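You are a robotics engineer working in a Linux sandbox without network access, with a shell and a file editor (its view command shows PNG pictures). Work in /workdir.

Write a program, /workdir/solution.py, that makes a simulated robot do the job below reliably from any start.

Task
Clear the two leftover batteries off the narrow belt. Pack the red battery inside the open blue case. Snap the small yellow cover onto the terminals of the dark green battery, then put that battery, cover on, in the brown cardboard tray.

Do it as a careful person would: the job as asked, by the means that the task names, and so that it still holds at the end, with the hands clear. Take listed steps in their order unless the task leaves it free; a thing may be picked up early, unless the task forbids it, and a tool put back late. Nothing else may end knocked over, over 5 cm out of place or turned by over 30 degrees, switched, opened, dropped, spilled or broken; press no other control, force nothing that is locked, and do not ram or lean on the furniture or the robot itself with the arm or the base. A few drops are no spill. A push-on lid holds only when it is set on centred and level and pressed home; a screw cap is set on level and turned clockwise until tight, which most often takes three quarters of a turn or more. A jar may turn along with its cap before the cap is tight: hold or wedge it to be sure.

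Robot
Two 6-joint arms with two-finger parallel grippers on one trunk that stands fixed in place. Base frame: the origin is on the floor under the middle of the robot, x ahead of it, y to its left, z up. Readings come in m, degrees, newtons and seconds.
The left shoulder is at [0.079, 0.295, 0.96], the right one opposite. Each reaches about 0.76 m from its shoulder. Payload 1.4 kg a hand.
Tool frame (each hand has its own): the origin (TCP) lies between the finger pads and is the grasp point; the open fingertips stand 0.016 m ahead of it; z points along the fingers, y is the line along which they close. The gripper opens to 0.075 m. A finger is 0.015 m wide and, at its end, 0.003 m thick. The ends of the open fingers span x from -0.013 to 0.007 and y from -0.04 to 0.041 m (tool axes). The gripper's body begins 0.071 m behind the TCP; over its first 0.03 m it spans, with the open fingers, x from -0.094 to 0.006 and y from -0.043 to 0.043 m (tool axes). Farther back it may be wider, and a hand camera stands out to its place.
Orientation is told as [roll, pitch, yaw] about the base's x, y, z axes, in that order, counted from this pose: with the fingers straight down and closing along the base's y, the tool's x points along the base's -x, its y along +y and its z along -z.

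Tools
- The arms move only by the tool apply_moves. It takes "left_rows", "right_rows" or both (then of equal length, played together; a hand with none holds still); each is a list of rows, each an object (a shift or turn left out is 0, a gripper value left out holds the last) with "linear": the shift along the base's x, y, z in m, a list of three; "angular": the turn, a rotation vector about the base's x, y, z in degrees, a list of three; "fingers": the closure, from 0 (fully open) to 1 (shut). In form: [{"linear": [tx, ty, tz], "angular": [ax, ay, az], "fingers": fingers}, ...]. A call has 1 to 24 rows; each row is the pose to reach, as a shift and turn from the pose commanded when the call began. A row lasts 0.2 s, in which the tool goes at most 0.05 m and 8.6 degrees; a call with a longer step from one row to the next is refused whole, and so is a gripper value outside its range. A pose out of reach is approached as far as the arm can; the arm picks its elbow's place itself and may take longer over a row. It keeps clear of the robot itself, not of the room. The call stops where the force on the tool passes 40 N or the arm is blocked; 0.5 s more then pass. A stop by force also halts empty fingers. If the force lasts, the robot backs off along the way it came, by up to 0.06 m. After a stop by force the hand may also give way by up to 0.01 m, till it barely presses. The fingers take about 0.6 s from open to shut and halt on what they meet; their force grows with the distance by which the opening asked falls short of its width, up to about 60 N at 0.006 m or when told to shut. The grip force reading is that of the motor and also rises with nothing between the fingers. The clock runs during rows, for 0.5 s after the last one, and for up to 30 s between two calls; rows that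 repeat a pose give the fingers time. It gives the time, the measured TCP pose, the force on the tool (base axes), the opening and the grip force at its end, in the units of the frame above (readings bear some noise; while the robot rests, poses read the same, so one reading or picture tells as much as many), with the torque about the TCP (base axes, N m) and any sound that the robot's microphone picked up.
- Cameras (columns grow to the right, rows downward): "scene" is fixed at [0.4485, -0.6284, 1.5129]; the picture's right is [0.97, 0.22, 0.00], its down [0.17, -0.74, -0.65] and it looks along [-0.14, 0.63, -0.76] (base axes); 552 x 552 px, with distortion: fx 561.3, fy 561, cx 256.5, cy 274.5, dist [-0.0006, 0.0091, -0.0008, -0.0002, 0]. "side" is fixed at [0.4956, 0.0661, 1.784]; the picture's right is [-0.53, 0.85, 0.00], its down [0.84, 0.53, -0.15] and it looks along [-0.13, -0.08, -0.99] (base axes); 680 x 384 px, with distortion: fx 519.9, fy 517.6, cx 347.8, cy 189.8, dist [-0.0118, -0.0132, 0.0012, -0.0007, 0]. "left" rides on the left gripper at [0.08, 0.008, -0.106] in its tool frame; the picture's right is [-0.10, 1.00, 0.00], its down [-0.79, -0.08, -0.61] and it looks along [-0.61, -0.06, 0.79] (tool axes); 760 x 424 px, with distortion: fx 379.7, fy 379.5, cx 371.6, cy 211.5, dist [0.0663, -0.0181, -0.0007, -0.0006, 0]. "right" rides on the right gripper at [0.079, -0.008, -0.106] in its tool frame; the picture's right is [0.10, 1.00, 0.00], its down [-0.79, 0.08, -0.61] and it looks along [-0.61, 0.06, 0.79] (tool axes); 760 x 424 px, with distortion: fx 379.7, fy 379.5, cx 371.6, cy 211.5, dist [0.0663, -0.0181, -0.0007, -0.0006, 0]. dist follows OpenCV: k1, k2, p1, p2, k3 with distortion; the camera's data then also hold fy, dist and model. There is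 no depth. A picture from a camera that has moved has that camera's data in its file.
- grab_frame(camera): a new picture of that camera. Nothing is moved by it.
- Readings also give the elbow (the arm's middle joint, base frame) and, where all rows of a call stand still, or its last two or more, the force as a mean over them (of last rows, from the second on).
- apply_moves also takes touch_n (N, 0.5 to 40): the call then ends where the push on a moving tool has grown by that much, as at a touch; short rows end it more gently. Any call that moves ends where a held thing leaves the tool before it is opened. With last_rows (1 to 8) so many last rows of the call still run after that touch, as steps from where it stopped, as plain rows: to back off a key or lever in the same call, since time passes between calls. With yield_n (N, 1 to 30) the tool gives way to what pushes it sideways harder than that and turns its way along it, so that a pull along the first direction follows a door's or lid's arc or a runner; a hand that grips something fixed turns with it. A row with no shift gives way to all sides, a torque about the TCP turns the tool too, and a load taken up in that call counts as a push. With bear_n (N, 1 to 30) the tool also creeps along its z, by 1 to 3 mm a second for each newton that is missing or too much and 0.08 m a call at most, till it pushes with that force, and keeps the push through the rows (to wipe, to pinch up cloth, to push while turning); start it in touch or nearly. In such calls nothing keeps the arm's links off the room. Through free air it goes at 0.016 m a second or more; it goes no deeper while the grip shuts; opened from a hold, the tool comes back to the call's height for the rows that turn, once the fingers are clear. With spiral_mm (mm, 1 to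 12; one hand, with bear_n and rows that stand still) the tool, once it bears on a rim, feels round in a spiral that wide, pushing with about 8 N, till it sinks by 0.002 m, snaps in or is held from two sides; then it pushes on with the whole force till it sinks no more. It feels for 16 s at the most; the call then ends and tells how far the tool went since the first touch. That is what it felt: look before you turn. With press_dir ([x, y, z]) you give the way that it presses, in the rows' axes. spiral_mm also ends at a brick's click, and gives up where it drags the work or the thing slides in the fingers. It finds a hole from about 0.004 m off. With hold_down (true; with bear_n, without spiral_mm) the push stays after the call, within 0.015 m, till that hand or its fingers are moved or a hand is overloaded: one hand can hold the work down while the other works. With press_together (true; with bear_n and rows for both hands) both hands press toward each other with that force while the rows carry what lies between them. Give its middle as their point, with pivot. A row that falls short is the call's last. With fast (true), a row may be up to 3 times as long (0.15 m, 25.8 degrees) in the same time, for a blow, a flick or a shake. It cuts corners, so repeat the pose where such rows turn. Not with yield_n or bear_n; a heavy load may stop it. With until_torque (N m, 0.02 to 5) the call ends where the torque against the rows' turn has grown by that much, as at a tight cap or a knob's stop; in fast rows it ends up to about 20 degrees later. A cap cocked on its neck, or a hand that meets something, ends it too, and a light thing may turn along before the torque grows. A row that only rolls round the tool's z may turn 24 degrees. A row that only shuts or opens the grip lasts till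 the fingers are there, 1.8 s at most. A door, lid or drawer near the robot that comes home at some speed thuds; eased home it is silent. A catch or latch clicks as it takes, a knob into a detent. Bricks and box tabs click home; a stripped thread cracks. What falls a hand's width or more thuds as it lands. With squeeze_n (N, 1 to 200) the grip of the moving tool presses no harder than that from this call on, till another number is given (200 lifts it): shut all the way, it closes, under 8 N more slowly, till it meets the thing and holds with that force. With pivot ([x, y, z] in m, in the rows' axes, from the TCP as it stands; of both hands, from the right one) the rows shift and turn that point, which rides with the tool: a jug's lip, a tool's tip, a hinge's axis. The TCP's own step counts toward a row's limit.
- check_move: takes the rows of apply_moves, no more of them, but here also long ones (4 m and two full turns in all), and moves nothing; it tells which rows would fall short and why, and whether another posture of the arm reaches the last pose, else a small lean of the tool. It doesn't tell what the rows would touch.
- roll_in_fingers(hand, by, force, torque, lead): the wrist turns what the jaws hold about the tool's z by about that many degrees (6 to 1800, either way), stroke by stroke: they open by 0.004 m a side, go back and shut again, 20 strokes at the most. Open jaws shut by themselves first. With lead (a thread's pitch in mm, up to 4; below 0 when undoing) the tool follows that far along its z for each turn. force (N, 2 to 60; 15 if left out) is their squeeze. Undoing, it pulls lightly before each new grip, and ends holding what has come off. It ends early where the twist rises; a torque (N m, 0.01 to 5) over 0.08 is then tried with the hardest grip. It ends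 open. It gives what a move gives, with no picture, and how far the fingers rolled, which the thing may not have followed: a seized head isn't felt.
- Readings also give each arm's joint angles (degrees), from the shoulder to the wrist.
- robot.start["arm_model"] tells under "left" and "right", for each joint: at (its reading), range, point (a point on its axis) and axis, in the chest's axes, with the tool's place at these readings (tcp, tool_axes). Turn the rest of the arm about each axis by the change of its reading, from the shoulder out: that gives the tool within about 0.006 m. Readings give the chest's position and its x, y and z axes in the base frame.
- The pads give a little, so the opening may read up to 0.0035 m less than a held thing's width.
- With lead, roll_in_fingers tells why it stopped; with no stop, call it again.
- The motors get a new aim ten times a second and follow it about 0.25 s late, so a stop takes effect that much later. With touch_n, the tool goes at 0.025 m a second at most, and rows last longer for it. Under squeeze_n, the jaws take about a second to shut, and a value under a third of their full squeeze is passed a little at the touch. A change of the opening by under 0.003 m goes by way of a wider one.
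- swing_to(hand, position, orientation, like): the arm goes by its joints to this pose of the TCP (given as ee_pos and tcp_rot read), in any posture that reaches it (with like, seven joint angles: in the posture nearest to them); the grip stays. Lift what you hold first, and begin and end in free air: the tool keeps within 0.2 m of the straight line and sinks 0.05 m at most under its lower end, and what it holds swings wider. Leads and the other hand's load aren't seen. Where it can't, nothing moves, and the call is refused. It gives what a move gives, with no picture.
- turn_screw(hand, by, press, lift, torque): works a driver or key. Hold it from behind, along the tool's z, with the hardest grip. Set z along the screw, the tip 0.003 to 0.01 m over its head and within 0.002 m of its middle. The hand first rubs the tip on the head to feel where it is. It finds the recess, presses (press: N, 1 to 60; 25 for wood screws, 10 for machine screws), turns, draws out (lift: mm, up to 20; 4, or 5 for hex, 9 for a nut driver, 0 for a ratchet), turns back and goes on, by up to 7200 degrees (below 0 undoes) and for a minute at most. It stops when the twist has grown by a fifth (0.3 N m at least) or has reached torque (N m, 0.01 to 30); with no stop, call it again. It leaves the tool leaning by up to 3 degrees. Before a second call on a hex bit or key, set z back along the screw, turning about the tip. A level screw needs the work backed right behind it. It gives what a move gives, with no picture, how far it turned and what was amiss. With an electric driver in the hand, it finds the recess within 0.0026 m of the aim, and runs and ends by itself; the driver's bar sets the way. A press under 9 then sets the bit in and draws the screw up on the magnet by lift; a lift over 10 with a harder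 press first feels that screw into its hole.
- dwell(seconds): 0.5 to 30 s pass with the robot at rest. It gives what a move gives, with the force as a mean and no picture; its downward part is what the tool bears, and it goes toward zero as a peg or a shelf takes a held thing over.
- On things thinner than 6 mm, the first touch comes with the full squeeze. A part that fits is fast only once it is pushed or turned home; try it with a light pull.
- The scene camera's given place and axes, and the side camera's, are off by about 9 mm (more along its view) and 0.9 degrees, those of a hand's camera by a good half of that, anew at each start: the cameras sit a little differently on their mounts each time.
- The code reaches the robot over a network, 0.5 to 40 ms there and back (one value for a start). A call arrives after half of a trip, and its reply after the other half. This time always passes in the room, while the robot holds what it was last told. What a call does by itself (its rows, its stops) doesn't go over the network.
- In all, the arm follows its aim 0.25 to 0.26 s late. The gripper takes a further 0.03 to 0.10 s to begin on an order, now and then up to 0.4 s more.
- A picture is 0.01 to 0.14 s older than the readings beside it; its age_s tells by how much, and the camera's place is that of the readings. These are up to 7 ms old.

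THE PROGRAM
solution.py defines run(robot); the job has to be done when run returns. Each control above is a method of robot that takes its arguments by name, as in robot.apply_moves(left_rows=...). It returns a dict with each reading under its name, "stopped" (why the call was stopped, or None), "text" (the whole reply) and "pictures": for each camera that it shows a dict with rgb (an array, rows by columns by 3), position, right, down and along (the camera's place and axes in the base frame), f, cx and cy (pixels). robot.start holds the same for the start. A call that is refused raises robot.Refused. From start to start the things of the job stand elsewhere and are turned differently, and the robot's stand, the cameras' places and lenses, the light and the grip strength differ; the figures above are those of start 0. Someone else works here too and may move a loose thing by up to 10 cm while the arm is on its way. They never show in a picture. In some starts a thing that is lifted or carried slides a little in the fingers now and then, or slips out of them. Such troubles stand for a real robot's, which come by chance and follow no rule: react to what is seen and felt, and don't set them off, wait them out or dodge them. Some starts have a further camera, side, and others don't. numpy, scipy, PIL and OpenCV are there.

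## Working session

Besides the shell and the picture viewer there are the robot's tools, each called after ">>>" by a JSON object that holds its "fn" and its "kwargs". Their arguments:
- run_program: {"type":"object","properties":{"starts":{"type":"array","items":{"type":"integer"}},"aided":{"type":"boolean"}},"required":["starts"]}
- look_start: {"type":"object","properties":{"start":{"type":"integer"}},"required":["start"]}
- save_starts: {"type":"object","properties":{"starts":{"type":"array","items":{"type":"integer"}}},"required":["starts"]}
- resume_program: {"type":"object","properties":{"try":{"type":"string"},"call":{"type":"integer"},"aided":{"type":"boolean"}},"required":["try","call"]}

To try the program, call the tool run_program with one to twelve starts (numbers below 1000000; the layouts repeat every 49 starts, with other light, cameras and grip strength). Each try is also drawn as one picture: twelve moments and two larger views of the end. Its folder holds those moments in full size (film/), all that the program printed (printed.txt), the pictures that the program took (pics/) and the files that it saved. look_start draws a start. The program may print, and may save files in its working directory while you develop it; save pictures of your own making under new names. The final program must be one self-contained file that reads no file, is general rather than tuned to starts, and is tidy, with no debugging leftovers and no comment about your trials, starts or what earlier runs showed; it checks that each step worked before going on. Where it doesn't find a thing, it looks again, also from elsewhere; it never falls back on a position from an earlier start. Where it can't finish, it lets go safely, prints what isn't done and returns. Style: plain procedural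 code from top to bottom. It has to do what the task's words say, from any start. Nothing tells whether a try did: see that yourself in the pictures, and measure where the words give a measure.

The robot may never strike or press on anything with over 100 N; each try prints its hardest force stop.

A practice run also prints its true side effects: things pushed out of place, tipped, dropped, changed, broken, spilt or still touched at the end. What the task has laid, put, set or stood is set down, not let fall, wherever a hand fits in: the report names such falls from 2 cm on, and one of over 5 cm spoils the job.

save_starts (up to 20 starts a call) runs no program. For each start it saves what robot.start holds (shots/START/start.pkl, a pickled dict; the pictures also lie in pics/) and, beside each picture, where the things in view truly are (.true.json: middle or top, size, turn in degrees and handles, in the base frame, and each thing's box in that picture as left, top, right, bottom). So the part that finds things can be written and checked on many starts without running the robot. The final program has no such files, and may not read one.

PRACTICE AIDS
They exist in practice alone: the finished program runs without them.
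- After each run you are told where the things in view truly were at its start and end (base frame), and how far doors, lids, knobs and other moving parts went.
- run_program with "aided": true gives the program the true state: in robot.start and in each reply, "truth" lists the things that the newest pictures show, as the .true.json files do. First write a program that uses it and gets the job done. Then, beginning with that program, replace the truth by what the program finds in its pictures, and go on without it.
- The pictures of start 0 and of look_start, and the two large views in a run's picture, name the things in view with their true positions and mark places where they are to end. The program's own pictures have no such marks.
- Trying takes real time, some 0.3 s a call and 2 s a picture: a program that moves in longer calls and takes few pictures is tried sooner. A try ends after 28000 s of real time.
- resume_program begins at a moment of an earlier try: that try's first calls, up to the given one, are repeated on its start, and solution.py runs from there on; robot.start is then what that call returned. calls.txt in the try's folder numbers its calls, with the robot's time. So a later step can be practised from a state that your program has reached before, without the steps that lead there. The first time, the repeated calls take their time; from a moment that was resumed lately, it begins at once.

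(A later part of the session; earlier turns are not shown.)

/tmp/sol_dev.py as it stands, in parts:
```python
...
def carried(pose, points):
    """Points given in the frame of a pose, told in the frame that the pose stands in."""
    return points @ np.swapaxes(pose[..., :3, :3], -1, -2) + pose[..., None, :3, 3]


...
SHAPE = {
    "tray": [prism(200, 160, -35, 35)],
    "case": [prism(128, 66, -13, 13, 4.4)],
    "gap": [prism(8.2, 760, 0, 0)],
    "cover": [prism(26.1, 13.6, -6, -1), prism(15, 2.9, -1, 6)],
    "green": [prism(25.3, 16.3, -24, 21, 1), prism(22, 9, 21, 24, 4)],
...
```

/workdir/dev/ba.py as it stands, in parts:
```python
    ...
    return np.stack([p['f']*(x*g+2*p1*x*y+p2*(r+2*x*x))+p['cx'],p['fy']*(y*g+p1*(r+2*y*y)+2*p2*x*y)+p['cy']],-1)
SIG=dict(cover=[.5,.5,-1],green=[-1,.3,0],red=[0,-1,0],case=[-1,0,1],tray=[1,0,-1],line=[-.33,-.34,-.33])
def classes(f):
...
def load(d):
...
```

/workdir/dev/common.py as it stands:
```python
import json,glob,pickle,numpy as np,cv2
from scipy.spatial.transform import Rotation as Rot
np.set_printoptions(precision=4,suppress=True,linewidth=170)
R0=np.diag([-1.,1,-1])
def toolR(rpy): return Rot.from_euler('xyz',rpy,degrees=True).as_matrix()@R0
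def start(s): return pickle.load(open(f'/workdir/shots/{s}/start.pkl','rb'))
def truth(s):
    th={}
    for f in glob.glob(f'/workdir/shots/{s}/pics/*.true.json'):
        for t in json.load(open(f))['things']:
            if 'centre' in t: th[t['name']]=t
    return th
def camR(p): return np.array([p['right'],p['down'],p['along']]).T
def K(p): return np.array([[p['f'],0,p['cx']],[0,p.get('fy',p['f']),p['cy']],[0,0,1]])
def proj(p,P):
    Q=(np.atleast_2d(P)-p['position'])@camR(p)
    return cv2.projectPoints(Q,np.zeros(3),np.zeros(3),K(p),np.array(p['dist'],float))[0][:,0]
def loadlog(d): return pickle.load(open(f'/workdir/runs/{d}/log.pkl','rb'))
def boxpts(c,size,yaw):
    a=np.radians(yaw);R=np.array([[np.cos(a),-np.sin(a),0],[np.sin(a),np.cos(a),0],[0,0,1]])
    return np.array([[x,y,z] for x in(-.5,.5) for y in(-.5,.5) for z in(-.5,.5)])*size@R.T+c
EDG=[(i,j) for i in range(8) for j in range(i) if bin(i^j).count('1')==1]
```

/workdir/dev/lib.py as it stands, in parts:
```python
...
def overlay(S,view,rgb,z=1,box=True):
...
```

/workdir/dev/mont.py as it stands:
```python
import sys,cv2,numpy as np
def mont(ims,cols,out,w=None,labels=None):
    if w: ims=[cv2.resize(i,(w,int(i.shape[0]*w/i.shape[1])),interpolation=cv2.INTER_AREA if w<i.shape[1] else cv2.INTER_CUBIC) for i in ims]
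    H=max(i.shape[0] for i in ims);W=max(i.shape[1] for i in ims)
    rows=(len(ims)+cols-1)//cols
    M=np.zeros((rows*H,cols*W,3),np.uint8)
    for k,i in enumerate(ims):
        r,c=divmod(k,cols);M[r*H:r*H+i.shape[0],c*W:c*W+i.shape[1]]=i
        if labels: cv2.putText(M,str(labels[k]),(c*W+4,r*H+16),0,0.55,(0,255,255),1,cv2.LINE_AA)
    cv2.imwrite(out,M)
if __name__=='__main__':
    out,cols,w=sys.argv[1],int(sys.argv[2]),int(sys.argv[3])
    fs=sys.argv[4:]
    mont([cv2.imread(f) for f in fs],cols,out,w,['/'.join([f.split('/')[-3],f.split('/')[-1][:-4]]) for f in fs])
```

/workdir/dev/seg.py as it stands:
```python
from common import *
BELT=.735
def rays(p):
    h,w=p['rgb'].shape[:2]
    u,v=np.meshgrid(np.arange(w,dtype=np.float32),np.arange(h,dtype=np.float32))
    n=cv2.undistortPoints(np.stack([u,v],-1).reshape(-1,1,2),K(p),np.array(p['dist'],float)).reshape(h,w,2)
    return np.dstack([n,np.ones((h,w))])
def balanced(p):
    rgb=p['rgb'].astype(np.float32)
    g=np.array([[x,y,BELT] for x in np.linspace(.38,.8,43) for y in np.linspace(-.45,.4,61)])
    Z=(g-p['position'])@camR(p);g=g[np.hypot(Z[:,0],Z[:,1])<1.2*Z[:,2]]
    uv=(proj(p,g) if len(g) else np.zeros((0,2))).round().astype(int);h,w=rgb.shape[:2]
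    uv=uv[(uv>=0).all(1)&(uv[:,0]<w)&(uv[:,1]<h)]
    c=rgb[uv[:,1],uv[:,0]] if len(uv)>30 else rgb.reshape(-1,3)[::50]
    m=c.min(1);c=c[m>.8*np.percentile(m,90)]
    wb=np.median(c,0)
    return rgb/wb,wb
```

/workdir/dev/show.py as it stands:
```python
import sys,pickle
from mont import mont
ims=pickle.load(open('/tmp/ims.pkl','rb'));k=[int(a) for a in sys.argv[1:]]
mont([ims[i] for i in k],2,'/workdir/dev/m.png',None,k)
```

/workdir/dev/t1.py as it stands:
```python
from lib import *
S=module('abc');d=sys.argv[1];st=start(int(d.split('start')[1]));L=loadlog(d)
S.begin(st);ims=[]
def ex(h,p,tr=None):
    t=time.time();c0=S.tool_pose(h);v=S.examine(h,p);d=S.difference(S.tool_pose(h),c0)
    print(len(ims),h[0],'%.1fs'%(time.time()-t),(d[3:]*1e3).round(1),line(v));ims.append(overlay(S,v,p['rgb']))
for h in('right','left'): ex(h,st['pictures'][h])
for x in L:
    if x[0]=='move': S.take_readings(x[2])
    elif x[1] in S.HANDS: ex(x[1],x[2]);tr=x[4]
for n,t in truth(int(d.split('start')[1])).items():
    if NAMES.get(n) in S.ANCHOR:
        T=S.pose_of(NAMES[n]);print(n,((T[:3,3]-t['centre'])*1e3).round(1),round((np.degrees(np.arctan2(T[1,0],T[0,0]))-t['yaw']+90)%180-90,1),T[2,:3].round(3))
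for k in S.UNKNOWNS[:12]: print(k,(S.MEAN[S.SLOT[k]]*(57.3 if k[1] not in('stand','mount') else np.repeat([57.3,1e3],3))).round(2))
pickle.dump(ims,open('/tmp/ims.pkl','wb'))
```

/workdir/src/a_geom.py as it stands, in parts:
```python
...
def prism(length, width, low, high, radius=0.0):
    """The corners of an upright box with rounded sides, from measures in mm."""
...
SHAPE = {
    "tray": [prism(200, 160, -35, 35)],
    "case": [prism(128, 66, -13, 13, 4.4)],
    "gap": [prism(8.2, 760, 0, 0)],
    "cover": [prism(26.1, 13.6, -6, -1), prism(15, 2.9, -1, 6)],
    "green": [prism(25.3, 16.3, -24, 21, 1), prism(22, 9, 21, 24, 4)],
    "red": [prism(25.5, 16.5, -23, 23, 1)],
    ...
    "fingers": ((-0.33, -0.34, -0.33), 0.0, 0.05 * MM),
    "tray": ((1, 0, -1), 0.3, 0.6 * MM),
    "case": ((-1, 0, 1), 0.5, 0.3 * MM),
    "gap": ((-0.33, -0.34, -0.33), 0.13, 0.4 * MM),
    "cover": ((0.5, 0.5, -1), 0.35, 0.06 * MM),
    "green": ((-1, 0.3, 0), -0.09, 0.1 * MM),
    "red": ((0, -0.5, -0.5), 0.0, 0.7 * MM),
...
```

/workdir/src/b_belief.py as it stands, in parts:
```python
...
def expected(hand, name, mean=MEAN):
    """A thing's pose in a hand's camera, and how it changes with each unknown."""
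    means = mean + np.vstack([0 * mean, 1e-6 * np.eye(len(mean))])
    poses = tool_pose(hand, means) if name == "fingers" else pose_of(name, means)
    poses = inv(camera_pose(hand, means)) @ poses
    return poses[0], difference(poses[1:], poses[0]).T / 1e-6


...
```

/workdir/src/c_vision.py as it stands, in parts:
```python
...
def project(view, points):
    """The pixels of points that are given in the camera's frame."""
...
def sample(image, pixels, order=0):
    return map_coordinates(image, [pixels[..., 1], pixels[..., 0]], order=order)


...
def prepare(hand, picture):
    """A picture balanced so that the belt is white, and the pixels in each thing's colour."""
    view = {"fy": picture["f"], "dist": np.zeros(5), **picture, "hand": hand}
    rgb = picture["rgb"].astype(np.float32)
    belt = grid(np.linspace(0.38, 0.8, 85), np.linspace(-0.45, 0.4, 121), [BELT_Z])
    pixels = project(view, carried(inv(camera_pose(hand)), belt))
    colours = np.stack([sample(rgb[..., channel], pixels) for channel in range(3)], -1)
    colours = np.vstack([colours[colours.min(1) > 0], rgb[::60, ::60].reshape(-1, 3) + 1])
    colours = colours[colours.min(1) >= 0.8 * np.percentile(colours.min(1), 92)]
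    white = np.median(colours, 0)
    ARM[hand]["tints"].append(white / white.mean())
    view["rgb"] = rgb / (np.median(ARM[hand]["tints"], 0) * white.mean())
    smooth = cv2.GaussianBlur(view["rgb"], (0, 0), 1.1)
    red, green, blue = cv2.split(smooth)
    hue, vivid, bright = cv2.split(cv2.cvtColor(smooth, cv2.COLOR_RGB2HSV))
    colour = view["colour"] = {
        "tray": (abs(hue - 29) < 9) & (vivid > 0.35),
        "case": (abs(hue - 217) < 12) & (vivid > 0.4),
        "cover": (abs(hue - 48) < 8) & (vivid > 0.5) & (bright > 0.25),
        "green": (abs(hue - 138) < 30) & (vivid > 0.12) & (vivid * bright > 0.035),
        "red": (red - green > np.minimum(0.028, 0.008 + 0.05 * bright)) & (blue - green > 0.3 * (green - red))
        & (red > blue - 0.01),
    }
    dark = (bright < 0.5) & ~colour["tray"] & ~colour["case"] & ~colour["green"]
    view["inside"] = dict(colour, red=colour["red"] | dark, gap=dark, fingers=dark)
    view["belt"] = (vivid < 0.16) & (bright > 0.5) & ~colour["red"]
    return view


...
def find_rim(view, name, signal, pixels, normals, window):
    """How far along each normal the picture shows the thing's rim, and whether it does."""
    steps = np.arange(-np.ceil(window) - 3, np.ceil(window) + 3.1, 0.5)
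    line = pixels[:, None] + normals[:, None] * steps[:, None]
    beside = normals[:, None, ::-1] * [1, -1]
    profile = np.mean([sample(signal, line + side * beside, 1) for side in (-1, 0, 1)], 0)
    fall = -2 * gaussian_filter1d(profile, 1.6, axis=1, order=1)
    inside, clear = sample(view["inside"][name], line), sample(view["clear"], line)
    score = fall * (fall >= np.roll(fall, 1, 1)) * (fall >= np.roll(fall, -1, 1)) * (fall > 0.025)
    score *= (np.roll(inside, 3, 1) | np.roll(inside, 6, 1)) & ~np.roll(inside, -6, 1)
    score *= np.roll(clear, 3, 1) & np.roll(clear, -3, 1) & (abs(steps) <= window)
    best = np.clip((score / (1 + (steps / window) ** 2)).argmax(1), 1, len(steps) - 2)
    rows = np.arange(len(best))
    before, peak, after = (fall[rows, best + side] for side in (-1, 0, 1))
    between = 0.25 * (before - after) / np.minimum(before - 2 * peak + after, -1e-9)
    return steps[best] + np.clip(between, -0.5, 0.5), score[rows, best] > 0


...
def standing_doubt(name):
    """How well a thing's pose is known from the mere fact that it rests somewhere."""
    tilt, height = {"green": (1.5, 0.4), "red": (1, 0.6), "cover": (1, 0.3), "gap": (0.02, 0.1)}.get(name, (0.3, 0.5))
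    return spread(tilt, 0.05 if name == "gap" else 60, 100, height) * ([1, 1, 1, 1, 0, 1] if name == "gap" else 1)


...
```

```bash
cd /workdir/dev && python3 - <<'EOF'
s=open('lib.py').read()
s+='''
def zoom(S,view,rgb,n,r=None,out=300):
    if n not in S.ANCHOR: return None
    T=S.expected(view['hand'],n)[0];u=S.project(view,T[:3,3])
    if not(0<u[0]<760 and 0<u[1]<424) or T[2,3]<.04: return None
    r=r or (.02 if n=='cover' else .036)*380/T[2,3];z=out/2/r
    A=np.array([[z,0,out/2-z*u[0]],[0,z,out/2-z*u[1]]]);im=cv2.warpAffine(np.ascontiguousarray(rgb[:,:,::-1]),A,(out,out),flags=cv2.INTER_CUBIC)
    P=lambda a:tuple(int(x) for x in np.clip((A@np.r_[a,1])*16,-1e6,1e6))
    for m,s in view['seen'].items():
        if s:
            for a in s['rim']: cv2.circle(im,P(a),16,(0,255,0),-1,cv2.LINE_AA,4)
            for a in s['lost']: cv2.circle(im,P(a),16,(0,0,255),-1,cv2.LINE_AA,4)
        elif m in S.ANCHOR and m!='gap' and S.expected(view['hand'],m)[0][2,3]>.04:
            for part in S.SHAPE[m]:
                h=cv2.convexHull(S.project(view,S.carried(S.expected(view['hand'],m)[0],part)).astype(np.float32))[:,0]
                cv2.polylines(im,[np.array([P(a) for a in h],np.int32)],True,(255,0,255),1,cv2.LINE_AA,4)
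    return im
'''
open('lib.py','w').write(s)
s=open('t1.py').read()
s=s.replace("ims.append(overlay(S,v,p['rgb']))","ims.append(overlay(S,v,p['rgb']));ZZ.append({n:zoom(S,v,p['rgb'],n) for n in('cover','green','red')})").replace("ims=[]","ims=[];ZZ=[]")+"pickle.dump(ZZ,open('/tmp/zz.pkl','wb'))\n"
open('t1.py','w').write(s)
open('showz.py','w').write('''import sys,pickle
from mont import mont
Z=pickle.load(open('/tmp/zz.pkl','rb'));N=dict(c='cover',g='green',r='red');k=[a for a in sys.argv[1:] if Z[int(a[1:])][N[a[0]]] is not None]
mont([Z[int(a[1:])][N[a[0]]] for a in k],5,'/workdir/dev/m.png',None,k)
''')
EOF
OMP_NUM_THREADS=1 python3 t1.py 004_start0 >/dev/null; python3 showz.py c29 c33 c40 c42 c46 c2 c10 c16 c23 c27 g5 g8 g10 g16 g21 g28 g29 g32 g35 r41
```

```text
(no output)
```

View /workdir/dev/m.png

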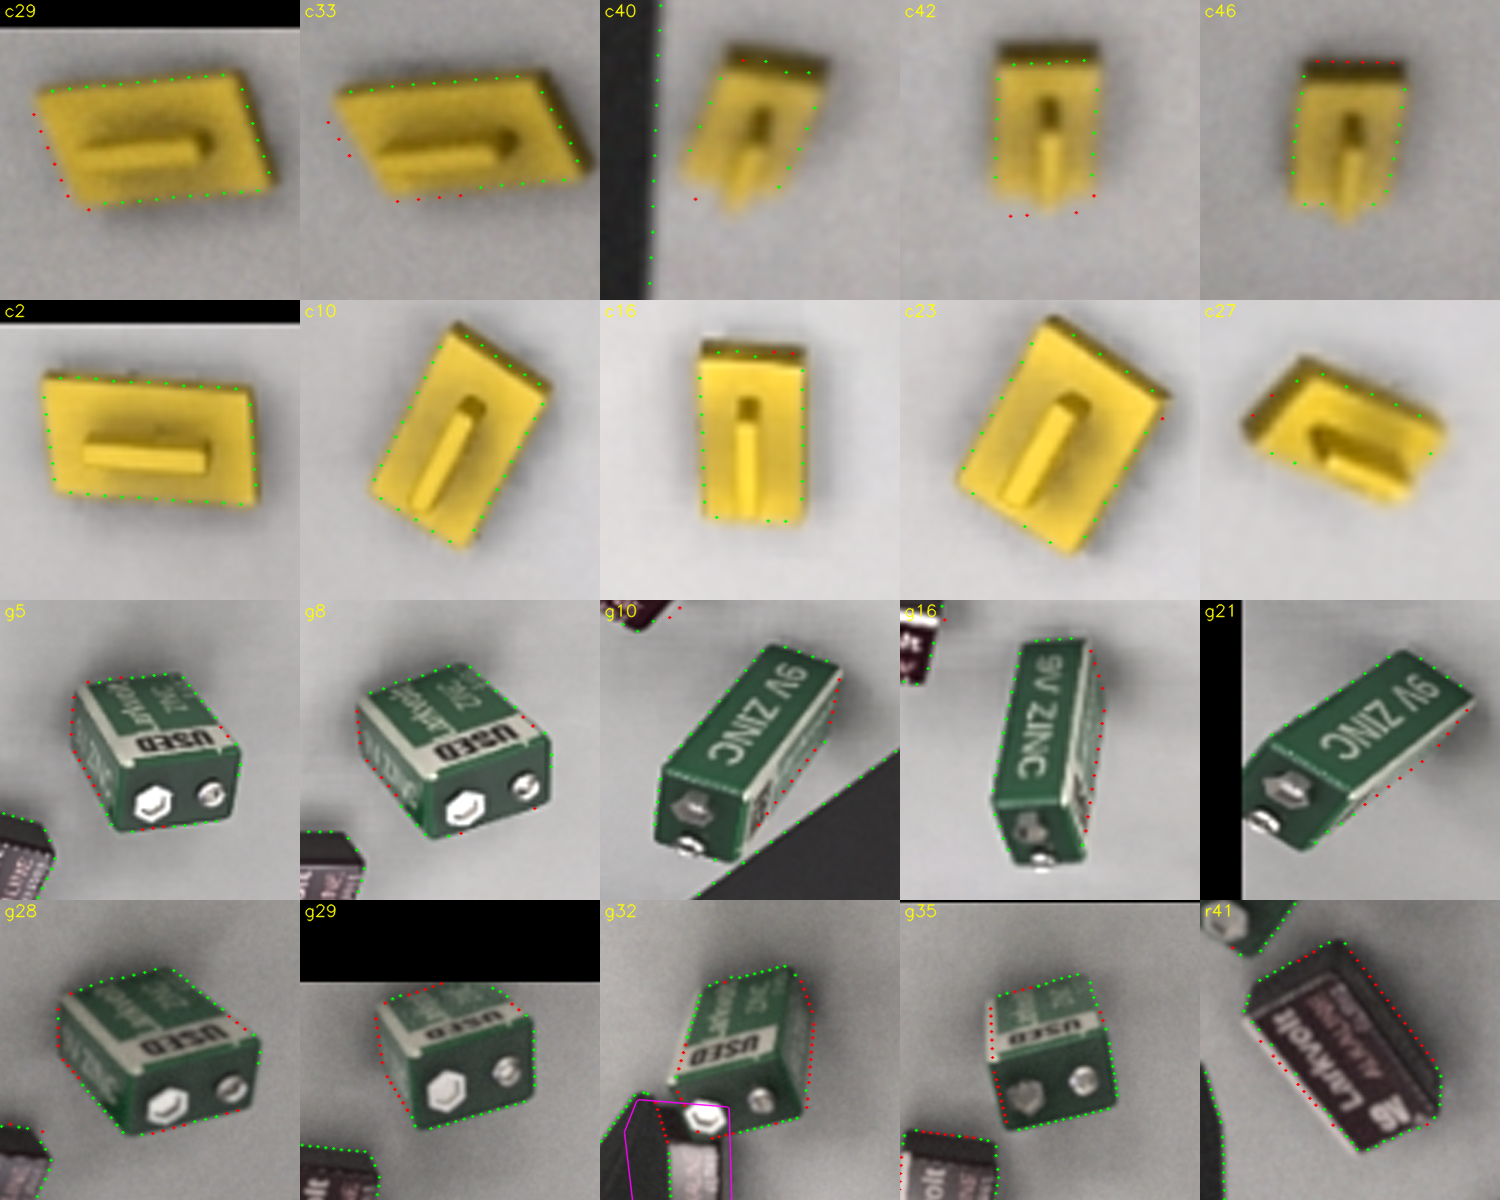

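```bash
cd /workdir/dev && cat ba1.py | head -100; python3 -c "
from common import *
print(truth(0)['terminal cover'])"
```

```text
from ba import *
from scipy.optimize import least_squares
import sys
def init(d):
    vs=load(d);objs={}
    for v in vs[::-1]:
        for n,t in v['truth'].items(): objs.setdefault(n,np.array([*t['centre'][:2],np.radians(t['yaw']),0,0,0]))
    for v in vs:
        p=v['p'];R0_,t0=v['R'].copy(),v['t'].copy()
        v['use']=[n for n in objs if not(n in v['truth'] and np.hypot(*(objs[n][:2]-v['truth'][n]['centre'][:2]))>.003)]
        # coarse: shift by mask correlation
        sc=np.zeros((121,121));sc[60,60]=1e-6
        for n in('cover','green','case','tray'):
            A=place(parts(n,SH[n])[0],objs[n]);A=(A[:,None,None]+(A[None,:,None]-A[:,None,None])*np.linspace(0,1,9)[:,None]).reshape(-1,3)
            Q=(A-t0)@R0_;A=A[np.hypot(Q[:,0],Q[:,1])<1.4*Q[:,2]]
            if len(A)<3: continue
            m=np.zeros((424+120,760+120),np.float32);cv2.fillConvexPoly(m,cv2.convexHull((pr(p,R0_,t0,A)+60).astype(np.int32)),1)
            c=v['c'][n].astype(np.float32)
            sc=sc+cv2.matchTemplate(m,c,cv2.TM_CCORR)/(max(m.sum(),c.sum())+300)
        k=np.array(np.unravel_index(sc.argmax(),sc.shape))[::-1]-60
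        v['R']=R0_@Rot.from_rotvec([-k[1]/400,k[0]/420,0]).as_matrix()
        for w,fs in((14,5),(10,3),(6,2),(4,1),(3,.7)):
            ms={n:measure(v,n,objs[n],w) for n in v['use'] if n!='red' or w<7};v['m']=ms={n:m for n,m in ms.items() if m}
            As={n:place(np.vstack(parts(n,SH[n])),objs[n]) for n in ms}
            def fun(x):
                R=Rot.from_rotvec(x[:3]).as_matrix()@R0_
                return np.concatenate([resid(p,R,t0+x[3:],As[n],m,0) for n,m in ms.items()]+[x[:3]/.06*fs,x[3:]/.012*fs]*3)
            x=least_squares(fun,np.r_[Rot.from_matrix(v['R']@R0_.T).as_rotvec(),v['t']-t0],loss='soft_l1',f_scale=fs).x
            v['R']=Rot.from_rotvec(x[:3]).as_matrix()@R0_;v['t']=t0+x[3:]
    xs=np.arange(.5,.75,.001);ys=np.linspace(-.1,.1,30);prof=[]
    for v in vs[:6]:
        G=pr(v['p'],v['R'],v['t'],np.array([[[x,y,BELT] for y in ys] for x in xs]))
        prof.append(np.percentile(map_coordinates(v['f'][...,1].astype(float),[G[...,1],G[...,0]],order=1),85,axis=1))
    objs['line']=np.array([xs[np.mean(prof,0).argmin()],0,0,0,0,0]);print(d,objs['line'],objs['cover'])
    for v in vs:
        v['use'].append('line')
    return vs,objs
def solve(sets,sh,fs,free_shape=True):
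    idx={};n=0
    for k in sh: idx[k]=n;n+=len(sh[k])
    for si,(vs,objs) in enumerate(sets):
        for k in objs: idx[si,k]=n;n+=6
        for vi in range(len(vs)): idx[si,vi]=n;n+=6
    H=np.zeros((n,n));g=np.zeros(n);allr={}
    Vs={k:np.vstack(parts(k,sh[k])) for k in sh}
    dV={k:[np.vstack(parts(k,np.array(sh[k],float)+np.eye(len(sh[k]))[i]*.01)) for i in range(len(sh[k])-1)] for k in sh}
    for si,(vs,objs) in enumerate(sets):
        for vi,v in enumerate(vs):
            p,R,t=v['p'],v['R'],v['t']
            for k,m in v['m'].items():
                A=place(Vs[k],objs[k]);b=sh[k][-1];r=resid(p,R,t,A,m,b);e=1e-6
                Jm=[(resid(p,Rot.from_rotvec(x*e).as_matrix()@R,t,A,m,b)-r)/e for x in np.eye(3)]+[(resid(p,R,t+x*e,A,m,b)-r)/e for x in np.eye(3)]
                Jm+=[(resid(p,R,t,place(Vs[k],objs[k]+x*e),m,b)-r)/e for x in np.eye(6)]
                Jm+=[(resid(p,R,t,place(x,objs[k]),m,b)-r)/.01 for x in dV[k]]+[np.ones(len(r))]
                Jm=np.array(Jm).T;ii=np.r_[idx[si,vi]+np.arange(6),idx[si,k]+np.arange(6),idx[k]+np.arange(len(sh[k]))]
                w=1/(1+(r/fs)**2)/.5**2
                H[np.ix_(ii,ii)]+=Jm.T@(Jm*w[:,None]);g[ii]+=Jm.T@(w*r);allr.setdefault(k,[]).append(r)
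            ii=idx[si,vi]+np.arange(6);w=1/np.array([.06]*3+[.012]*3)**2
            H[ii,ii]+=w;g[ii]+=w*np.r_[Rot.from_matrix(R@camR(p).T).as_rotvec(),t-p['position']]
            v['H']=H[np.ix_(ii,ii)].copy()
        for k in objs:
            ii=idx[si,k]+np.arange(6);sg=np.array([3e-4,3e-4,.005,5e-5,.003,.003])
            if k=='line': sg=np.array([.01,1e-5,.003,5e-4,1e-4,1e-4])
            if k in('tray','case'): sg[3]=4e-4
            if k=='cover': sg[4:]=1e-4
            H[ii,ii]+=1/sg**2;g[ii]+=(objs[k]-O0[si][k])/sg**2
    for k in sh:
        ii=idx[k]+np.arange(len(sh[k]));w=1 if free_shape else 1e8;H[ii,ii]+=w;g[ii]+=(np.array(sh[k])-SH0[k])*(w==1)
    dx=-np.linalg.solve(H,g)
    for k in sh: sh[k]=np.array(sh[k])+dx[idx[k]:idx[k]+len(sh[k])]
    for si,(vs,objs) in enumerate(sets):
        for k in objs: objs[k]=objs[k]+dx[idx[si,k]:idx[si,k]+6]
        for vi,v in enumerate(vs):
            x=dx[idx[si,vi]:idx[si,vi]+6];v['R']=Rot.from_rotvec(x[:3]).as_matrix()@v['R'];v['t']=v['t']+x[3:]
    print({k:(len(np.concatenate(r)),np.median(abs(np.concatenate(r))).round(2).item()) for k,r in allr.items()})
if __name__=='__main__':
    ds=sys.argv[2:]
    sets=[init(d) for d in ds]
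    O0=[{k:o.copy() for k,o in s[1].items()} for s in sets];SH0={k:np.array(s) for k,s in SH.items()}
    for it,(w,fs) in enumerate(((12,5),(8,3),(6,2),(4,1),(3,.7),(3,.5),(3,.4),(3,.4),(2,.4))):
        for vs,objs in sets:
            for v in vs:
                ms={n:measure(v,n,objs[n],w) for n in v['use']};v['m']={n:m for n,m in ms.items() if m}
        for _ in range(2): solve(sets,SH,fs,it>0)
    for k in SH: print(k,SH[k])
    for vs,objs in sets:
        for k in objs: print(k,objs[k]*[1,1,57.3,1e3,57.3,57.3])
    from mont import mont
    mont([draw(sets[i][0][j],sets[i][1]) for i,j in((0,1),(1,3),(2,30),(3,8))],2,'/workdir/dev/m.png')
    for vs,objs in sets:
        for v in vs: del v['f'],v['c'];v['p']={k:x for k,x in v['p'].items() if k!='rgb'}
    pickle.dump((ds,sets,SH),open(sys.argv[1],'wb'))
{'name': 'terminal cover', 'centre': [0.42, -0.05, 0.741], 'size': [0.026, 0.014, 0.012], 'yaw': -90.0, 'tilt': 0, 'foot_top_z': [0.735, 0.747], 'box': [106, 128, 140, 145]}
```

```bash
cd /workdir/dev && sed -i 's/^SIG=dict(cover=\[.5,.5,-1\],green=\[-1,.3,0\],red=\[0,-1,0\],case=\[-1,0,1\],tray=\[1,0,-1\]/SIG=dict(cover=[.18,.18,-1],green=[-1,.3,0],red=[0,-1,0],case=[-1,0,.35],tray=[.5,0,-1]/' ba.py && grep ^SIG ba.py && time OMP_NUM_THREADS=1 python3 ba1.py /tmp/ba2.pkl 004_start0 004_start1 004_start12 004_start17 | sed -n '20,30p'
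```

```text
SIG=dict(cover=[.18,.18,-1],green=[-1,.3,0],red=[0,-1,0],case=[-1,0,.35],tray=[.5,0,-1],line=[-.33,-.34,-.33])
{'red': (4050, 0.21), 'green': (4522, 0.16), 'case': (1773, 0.13), 'cover': (4220, 0.1), 'tray': (2243, 0.14), 'line': (8142, 0.08)}
{'red': (3910, 0.19), 'green': (4321, 0.15), 'case': (1734, 0.12), 'cover': (4284, 0.1), 'tray': (2238, 0.14), 'line': (8139, 0.08)}
{'red': (3910, 0.18), 'green': (4321, 0.15), 'case': (1734, 0.13), 'cover': (4284, 0.1), 'tray': (2238, 0.14), 'line': (8139, 0.08)}
cover [26.3204 13.7366  4.9612 15.      2.6153 11.7901  0.0836]
green [25.4265 16.4937 45.5214  1.002  -0.1273]
red [ 23.4801 -23.3524  20.0446  18.0596   0.2111]
case [127.8794  65.3952  26.0981   4.3485  -0.3164]
tray [200.4811 159.7644  70.5978  -0.0742]
line [ 8.1688 -0.124 ]
red [ 0.483   0.0784 78.3305 -0.0194 -0.0531 -0.2779]
green [  0.4321   0.1088 100.2635  -0.0225   0.2876  -0.1337]
real	1m10.520s
user	1m8.754s
sys	0m1.799s
```

```bash
cd /workdir/src && python3 - <<'EOF'
s=open('a_geom.py').read()
s=s.replace('''    "tray": [prism(200, 160, -35, 35)],
    "case": [prism(128, 66, -13, 13, 4.4)],''','''    "tray": [prism(200.3, 159.9, -35, 35.4)],
    "case": [prism(128, 65.6, -13, 13, 4.4)],''')
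s=s.replace('prism(26.1, 13.6, -6, -1), prism(15, 2.9, -1, 6)','prism(26.3, 13.75, -6, -1), prism(15, 2.7, -1, 5.9)')
s=s.replace('prism(25.3, 16.3, -24, 21, 1), prism(22, 9, 21, 24, 4)','prism(25.45, 16.5, -24, 21.4, 1), prism(22, 9, 21.4, 24.4, 4)')
s=s.replace('"tray": ((1, 0, -1), 0.3,','"tray": ((0.5, 0, -1), 0.1,').replace('"case": ((-1, 0, 1), 0.5,','"case": ((-1, 0, 0.35), 0.25,').replace('((0.5, 0.5, -1), 0.35,','((0.18, 0.18, -1), -0.08,').replace('0), -0.09, 0.1','0), 0.12, 0.1')
open('a_geom.py','w').write(s)
s=open('c_vision.py').read()
s=s.replace('''    view["inside"] = dict(colour, red=colour["red"] | dark, gap=dark, fingers=dark)''','''    greenish = colour["green"] | (green - np.maximum(red, blue) > 0.015) & (bright < 0.7)
    view["inside"] = dict(colour, green=greenish, red=colour["red"] | dark, gap=dark, fingers=dark)''')
s=s.replace('''    inside, clear = sample(view["inside"][name], line), sample(view["clear"], line)
''','''    inside, clear = sample(view["inside"][name], line), sample(view["clear"], line)
    beyond = ~sample(view["colour"].get(name, view["inside"][name]), line)
''').replace("& ~np.roll(inside, -6, 1)","& np.roll(beyond, -6, 1)")
s=s.replace('{"green": (1.5, 0.4), "red": (1, 0.6), "cover": (1, 0.3), "gap": (0.02, 0.1)}','{"green": (1.0, 0.3), "red": (1, 0.6), "cover": (0.3, 0.2), "gap": (0.02, 0.1)}')
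open('c_vision.py','w').write(s)
EOF
cd ../dev; for s in 0 1; do OMP_NUM_THREADS=1 python3 t1.py 004_start$s > /tmp/o$s.txt & done; wait; for s in 12 17; do OMP_NUM_THREADS=1 python3 t1.py 004_start$s > /tmp/o$s.txt & done; wait;  for s in 0 1 12 17; do grep -E 'LOOSE|NEW|battery|cover|tray' /tmp/o$s.txt | cut -c1-190|sed 's/fin [0-9,/]* s[0-9]*//'; done
```

```text
0 r 0.6s [8.  4.6 2.9]  tra 100,97/84 s0 NEW cas 100,98/67 s2 NEW gap 100,100/55 s0 NEW cov 100,83/100 s0 NEW gre 96,88/100 s2 NEW red 100,85/100 s0 NEW
5 r 0.8s [-2.7  0.7 -6.1] LOOSE  tra 99,99/40 s8 cas 100,98/67 s10 gap 100,100/60 s0 cov 100,85/100 s5 gre 95,81/100 s5 red 100,84/100 s0
10 r 0.4s [1.9 3.3 1.3] LOOSE  cas 100,98/33 s2 cov 100,86/100 s6 gre 79,80/89 s23 red 98,91/100 s0
30 l 0.6s [ 0.5 -0.9  4. ] LOOSE  tra 99,98/34 s2 gap 98,100/55 s1 cov 100,93/65 s3 gre 75,84/64 s1 red 79,88/100 s0
block battery [ 2.7 -0.1 -0.6] 1.3 [-0.017  1.     0.026]
used battery [ 3.4 -0.7 -0.1] -0.2 [-0.001 -0.     1.   ]
terminal cover [ 3.6 -1.   0.1] 0.1 [-0.003  0.001  1.   ]
battery case [ 3.5  1.3 -0.2] -0.2 [ 0.001 -0.003  1.   ]
shipping tray [ 4.1 -0.7  0.2] 0.3 [-0.006 -0.     1.   ]
0 r 0.5s [ 3.1  6.2 -0.5]  tra 83,94/77 s0 NEW cas 82,96/100 s1 NEW cov 100,78/100 s0 NEW red 97,87/100 s0 NEW
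2 r 0.2s [ 2.1 -2.1  0.9]  cas 100,96/32 s0 gap 100,100/45 s1 NEW cov 100,85/100 s3 gre 87,95/100 s2 NEW red 86,92/100 s1
28 l 0.7s [-15.1  -1.4 -12.6] LOOSE  cas 92,96/45 s21* gap 100,100/40 s2 cov 100,89/100 s5 gre 94,83/100 s2 red 68,91/100 s0
29 l 0.7s [10.5 -6.9  9.9] LOOSE  tra 97,98/35 s13 cas 96,96/39 s2 gap 100,100/46 s0 cov 100,93/100 s2 gre 94,84/100 s3 red 69,91/80 s0
30 l 0.3s [ 1.  -0.1  1.5] LOOSE  tra 95,99/41 s9 cas 94,97/29 s1 gap 100,100/44 s0 cov 100,90/100 s0 gre 83,85/100 s2 red 82,91/62 s0
34 l 0.6s [-3.7  2.4 -5.4] LOOSE  tra 77,89/69 s9 gap 100,100/32 s0 cov 100,85/100 s2 gre 74,87/100 s2
block battery [-1.1  3.5 -1.1] 1.0 [-0.026  0.999  0.018]
used battery [-3.   2.8  0. ] 0.7 [-0.008 -0.002  1.   ]
terminal cover [-2.4  2.9 -0.1] 0.1 [0.005 0.006 1.   ]
battery case [-3.4  4.7  0.6] -0.4 [ 0.008 -0.006  1.   ]
shipping tray [-1.9  3.  -0.8] 0.1 [-0.005  0.004  1.   ]
0 r 0.4s [ 1.4 -5.1 -1.4]  tra 99,97/80 s1 NEW cas 85,96/65 s0 NEW gap 95,100/54 s0 NEW cov 100,72/100 s0 NEW red 92,75/76 s-0 NEW
2 r 0.2s [0.2 1.3 3.7]  tra 100,99/23 s1 gap 100,100/49 s0 cov 100,89/100 s4 gre 91,88/96 s1 NEW red 88,82/94 s0
26 r 0.4s [ 0.3  0.1 -0. ] LOOSE  tra 98,98/25 s0 cov 100,83/100 s1 gre 80,77/56 s-0 NEW
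48 l 0.7s [-0.2  0.3  1.1] LOOSE  gap 100,100/30 s0 cov 100,86/100 s3 gre 55,85/67 s4 red 64,93/100 s0 NEW
block battery [55.  28.7 -1. ] 2.2 [0.006 1.    0.008]
used battery [-2.   2.1  0.6] 1.1 [0.008 0.006 1.   ]
terminal cover [-1.8  2.  -0. ] -0.1 [0.014 0.007 1.   ]
shipping tray [-0.9  2.1 -1. ] 0.2 [-0.008  0.003  1.   ]
battery case [-2.9  5.9 -0.1] 0.7 [0.    0.002 1.   ]
0 r 0.4s [6.9 6.5 2. ]  tra 89,84/58 s0 NEW cas 72,94/77 s0 NEW gap 89,100/46 s0 NEW cov 100,62/100 s0 NEW gre 100,67/100 s0 NEW red 91,80/88 s0 NEW
8 r 0.5s [-0.5 -0.3 -0.4] LOOSE  tra 92,97/75 s0 cas 73,95/69 s0 gap 100,100/61 s0 cov 100,70/100 s0 gre 93,89/50 s1 NEW
9 r 0.4s [-1.2  0.7 -1.2] LOOSE  tra 90,98/42 s1 cas 100,82/22 s0 gap 96,100/57 s0 cov 100,74/100 s0 gre 100,86/100 s0 NEW red 97,79/100 s0
29 l 0.8s [ 6.3 -3.7  9.2] LOOSE  cas 65,87/56 s23* gap 98,100/51 s3 cov 100,87/100 s9 gre 83,67/100 s5 red 73,94/100 s0
30 l 0.8s [-1.3  0.5 -1.4] LOOSE  tra 54,91/36 s7 cas 62,89/57 s14* gap 97,100/49 s0 cov 100,83/100 s0 gre 86,67/100 s2 red 75,93/100 s0
31 l 0.7s [ 4.6 -1.7  2.8] LOOSE  cas 72,96/73 s6 NEW gap 93,100/38 s24 cov 95,86/100 s4 gre 73,78/100 s4 red 96,92/100 s0
block battery [ 1.   4.6 -0.3] 0.1 [ 0.004  1.    -0.016]
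used battery [1.2 3.6 0.4] 0.1 [0.    0.004 1.   ]
terminal cover [ 1.6  3.4 -0.2] -0.3 [-0.015 -0.008  1.   ]
battery case [0.8 6.  0.6] 0.2 [-0.004 -0.006  1.   ]
shipping tray [ 2.9  2.8 -0.9] 0.2 [-0.005  0.001  1.   ]
```

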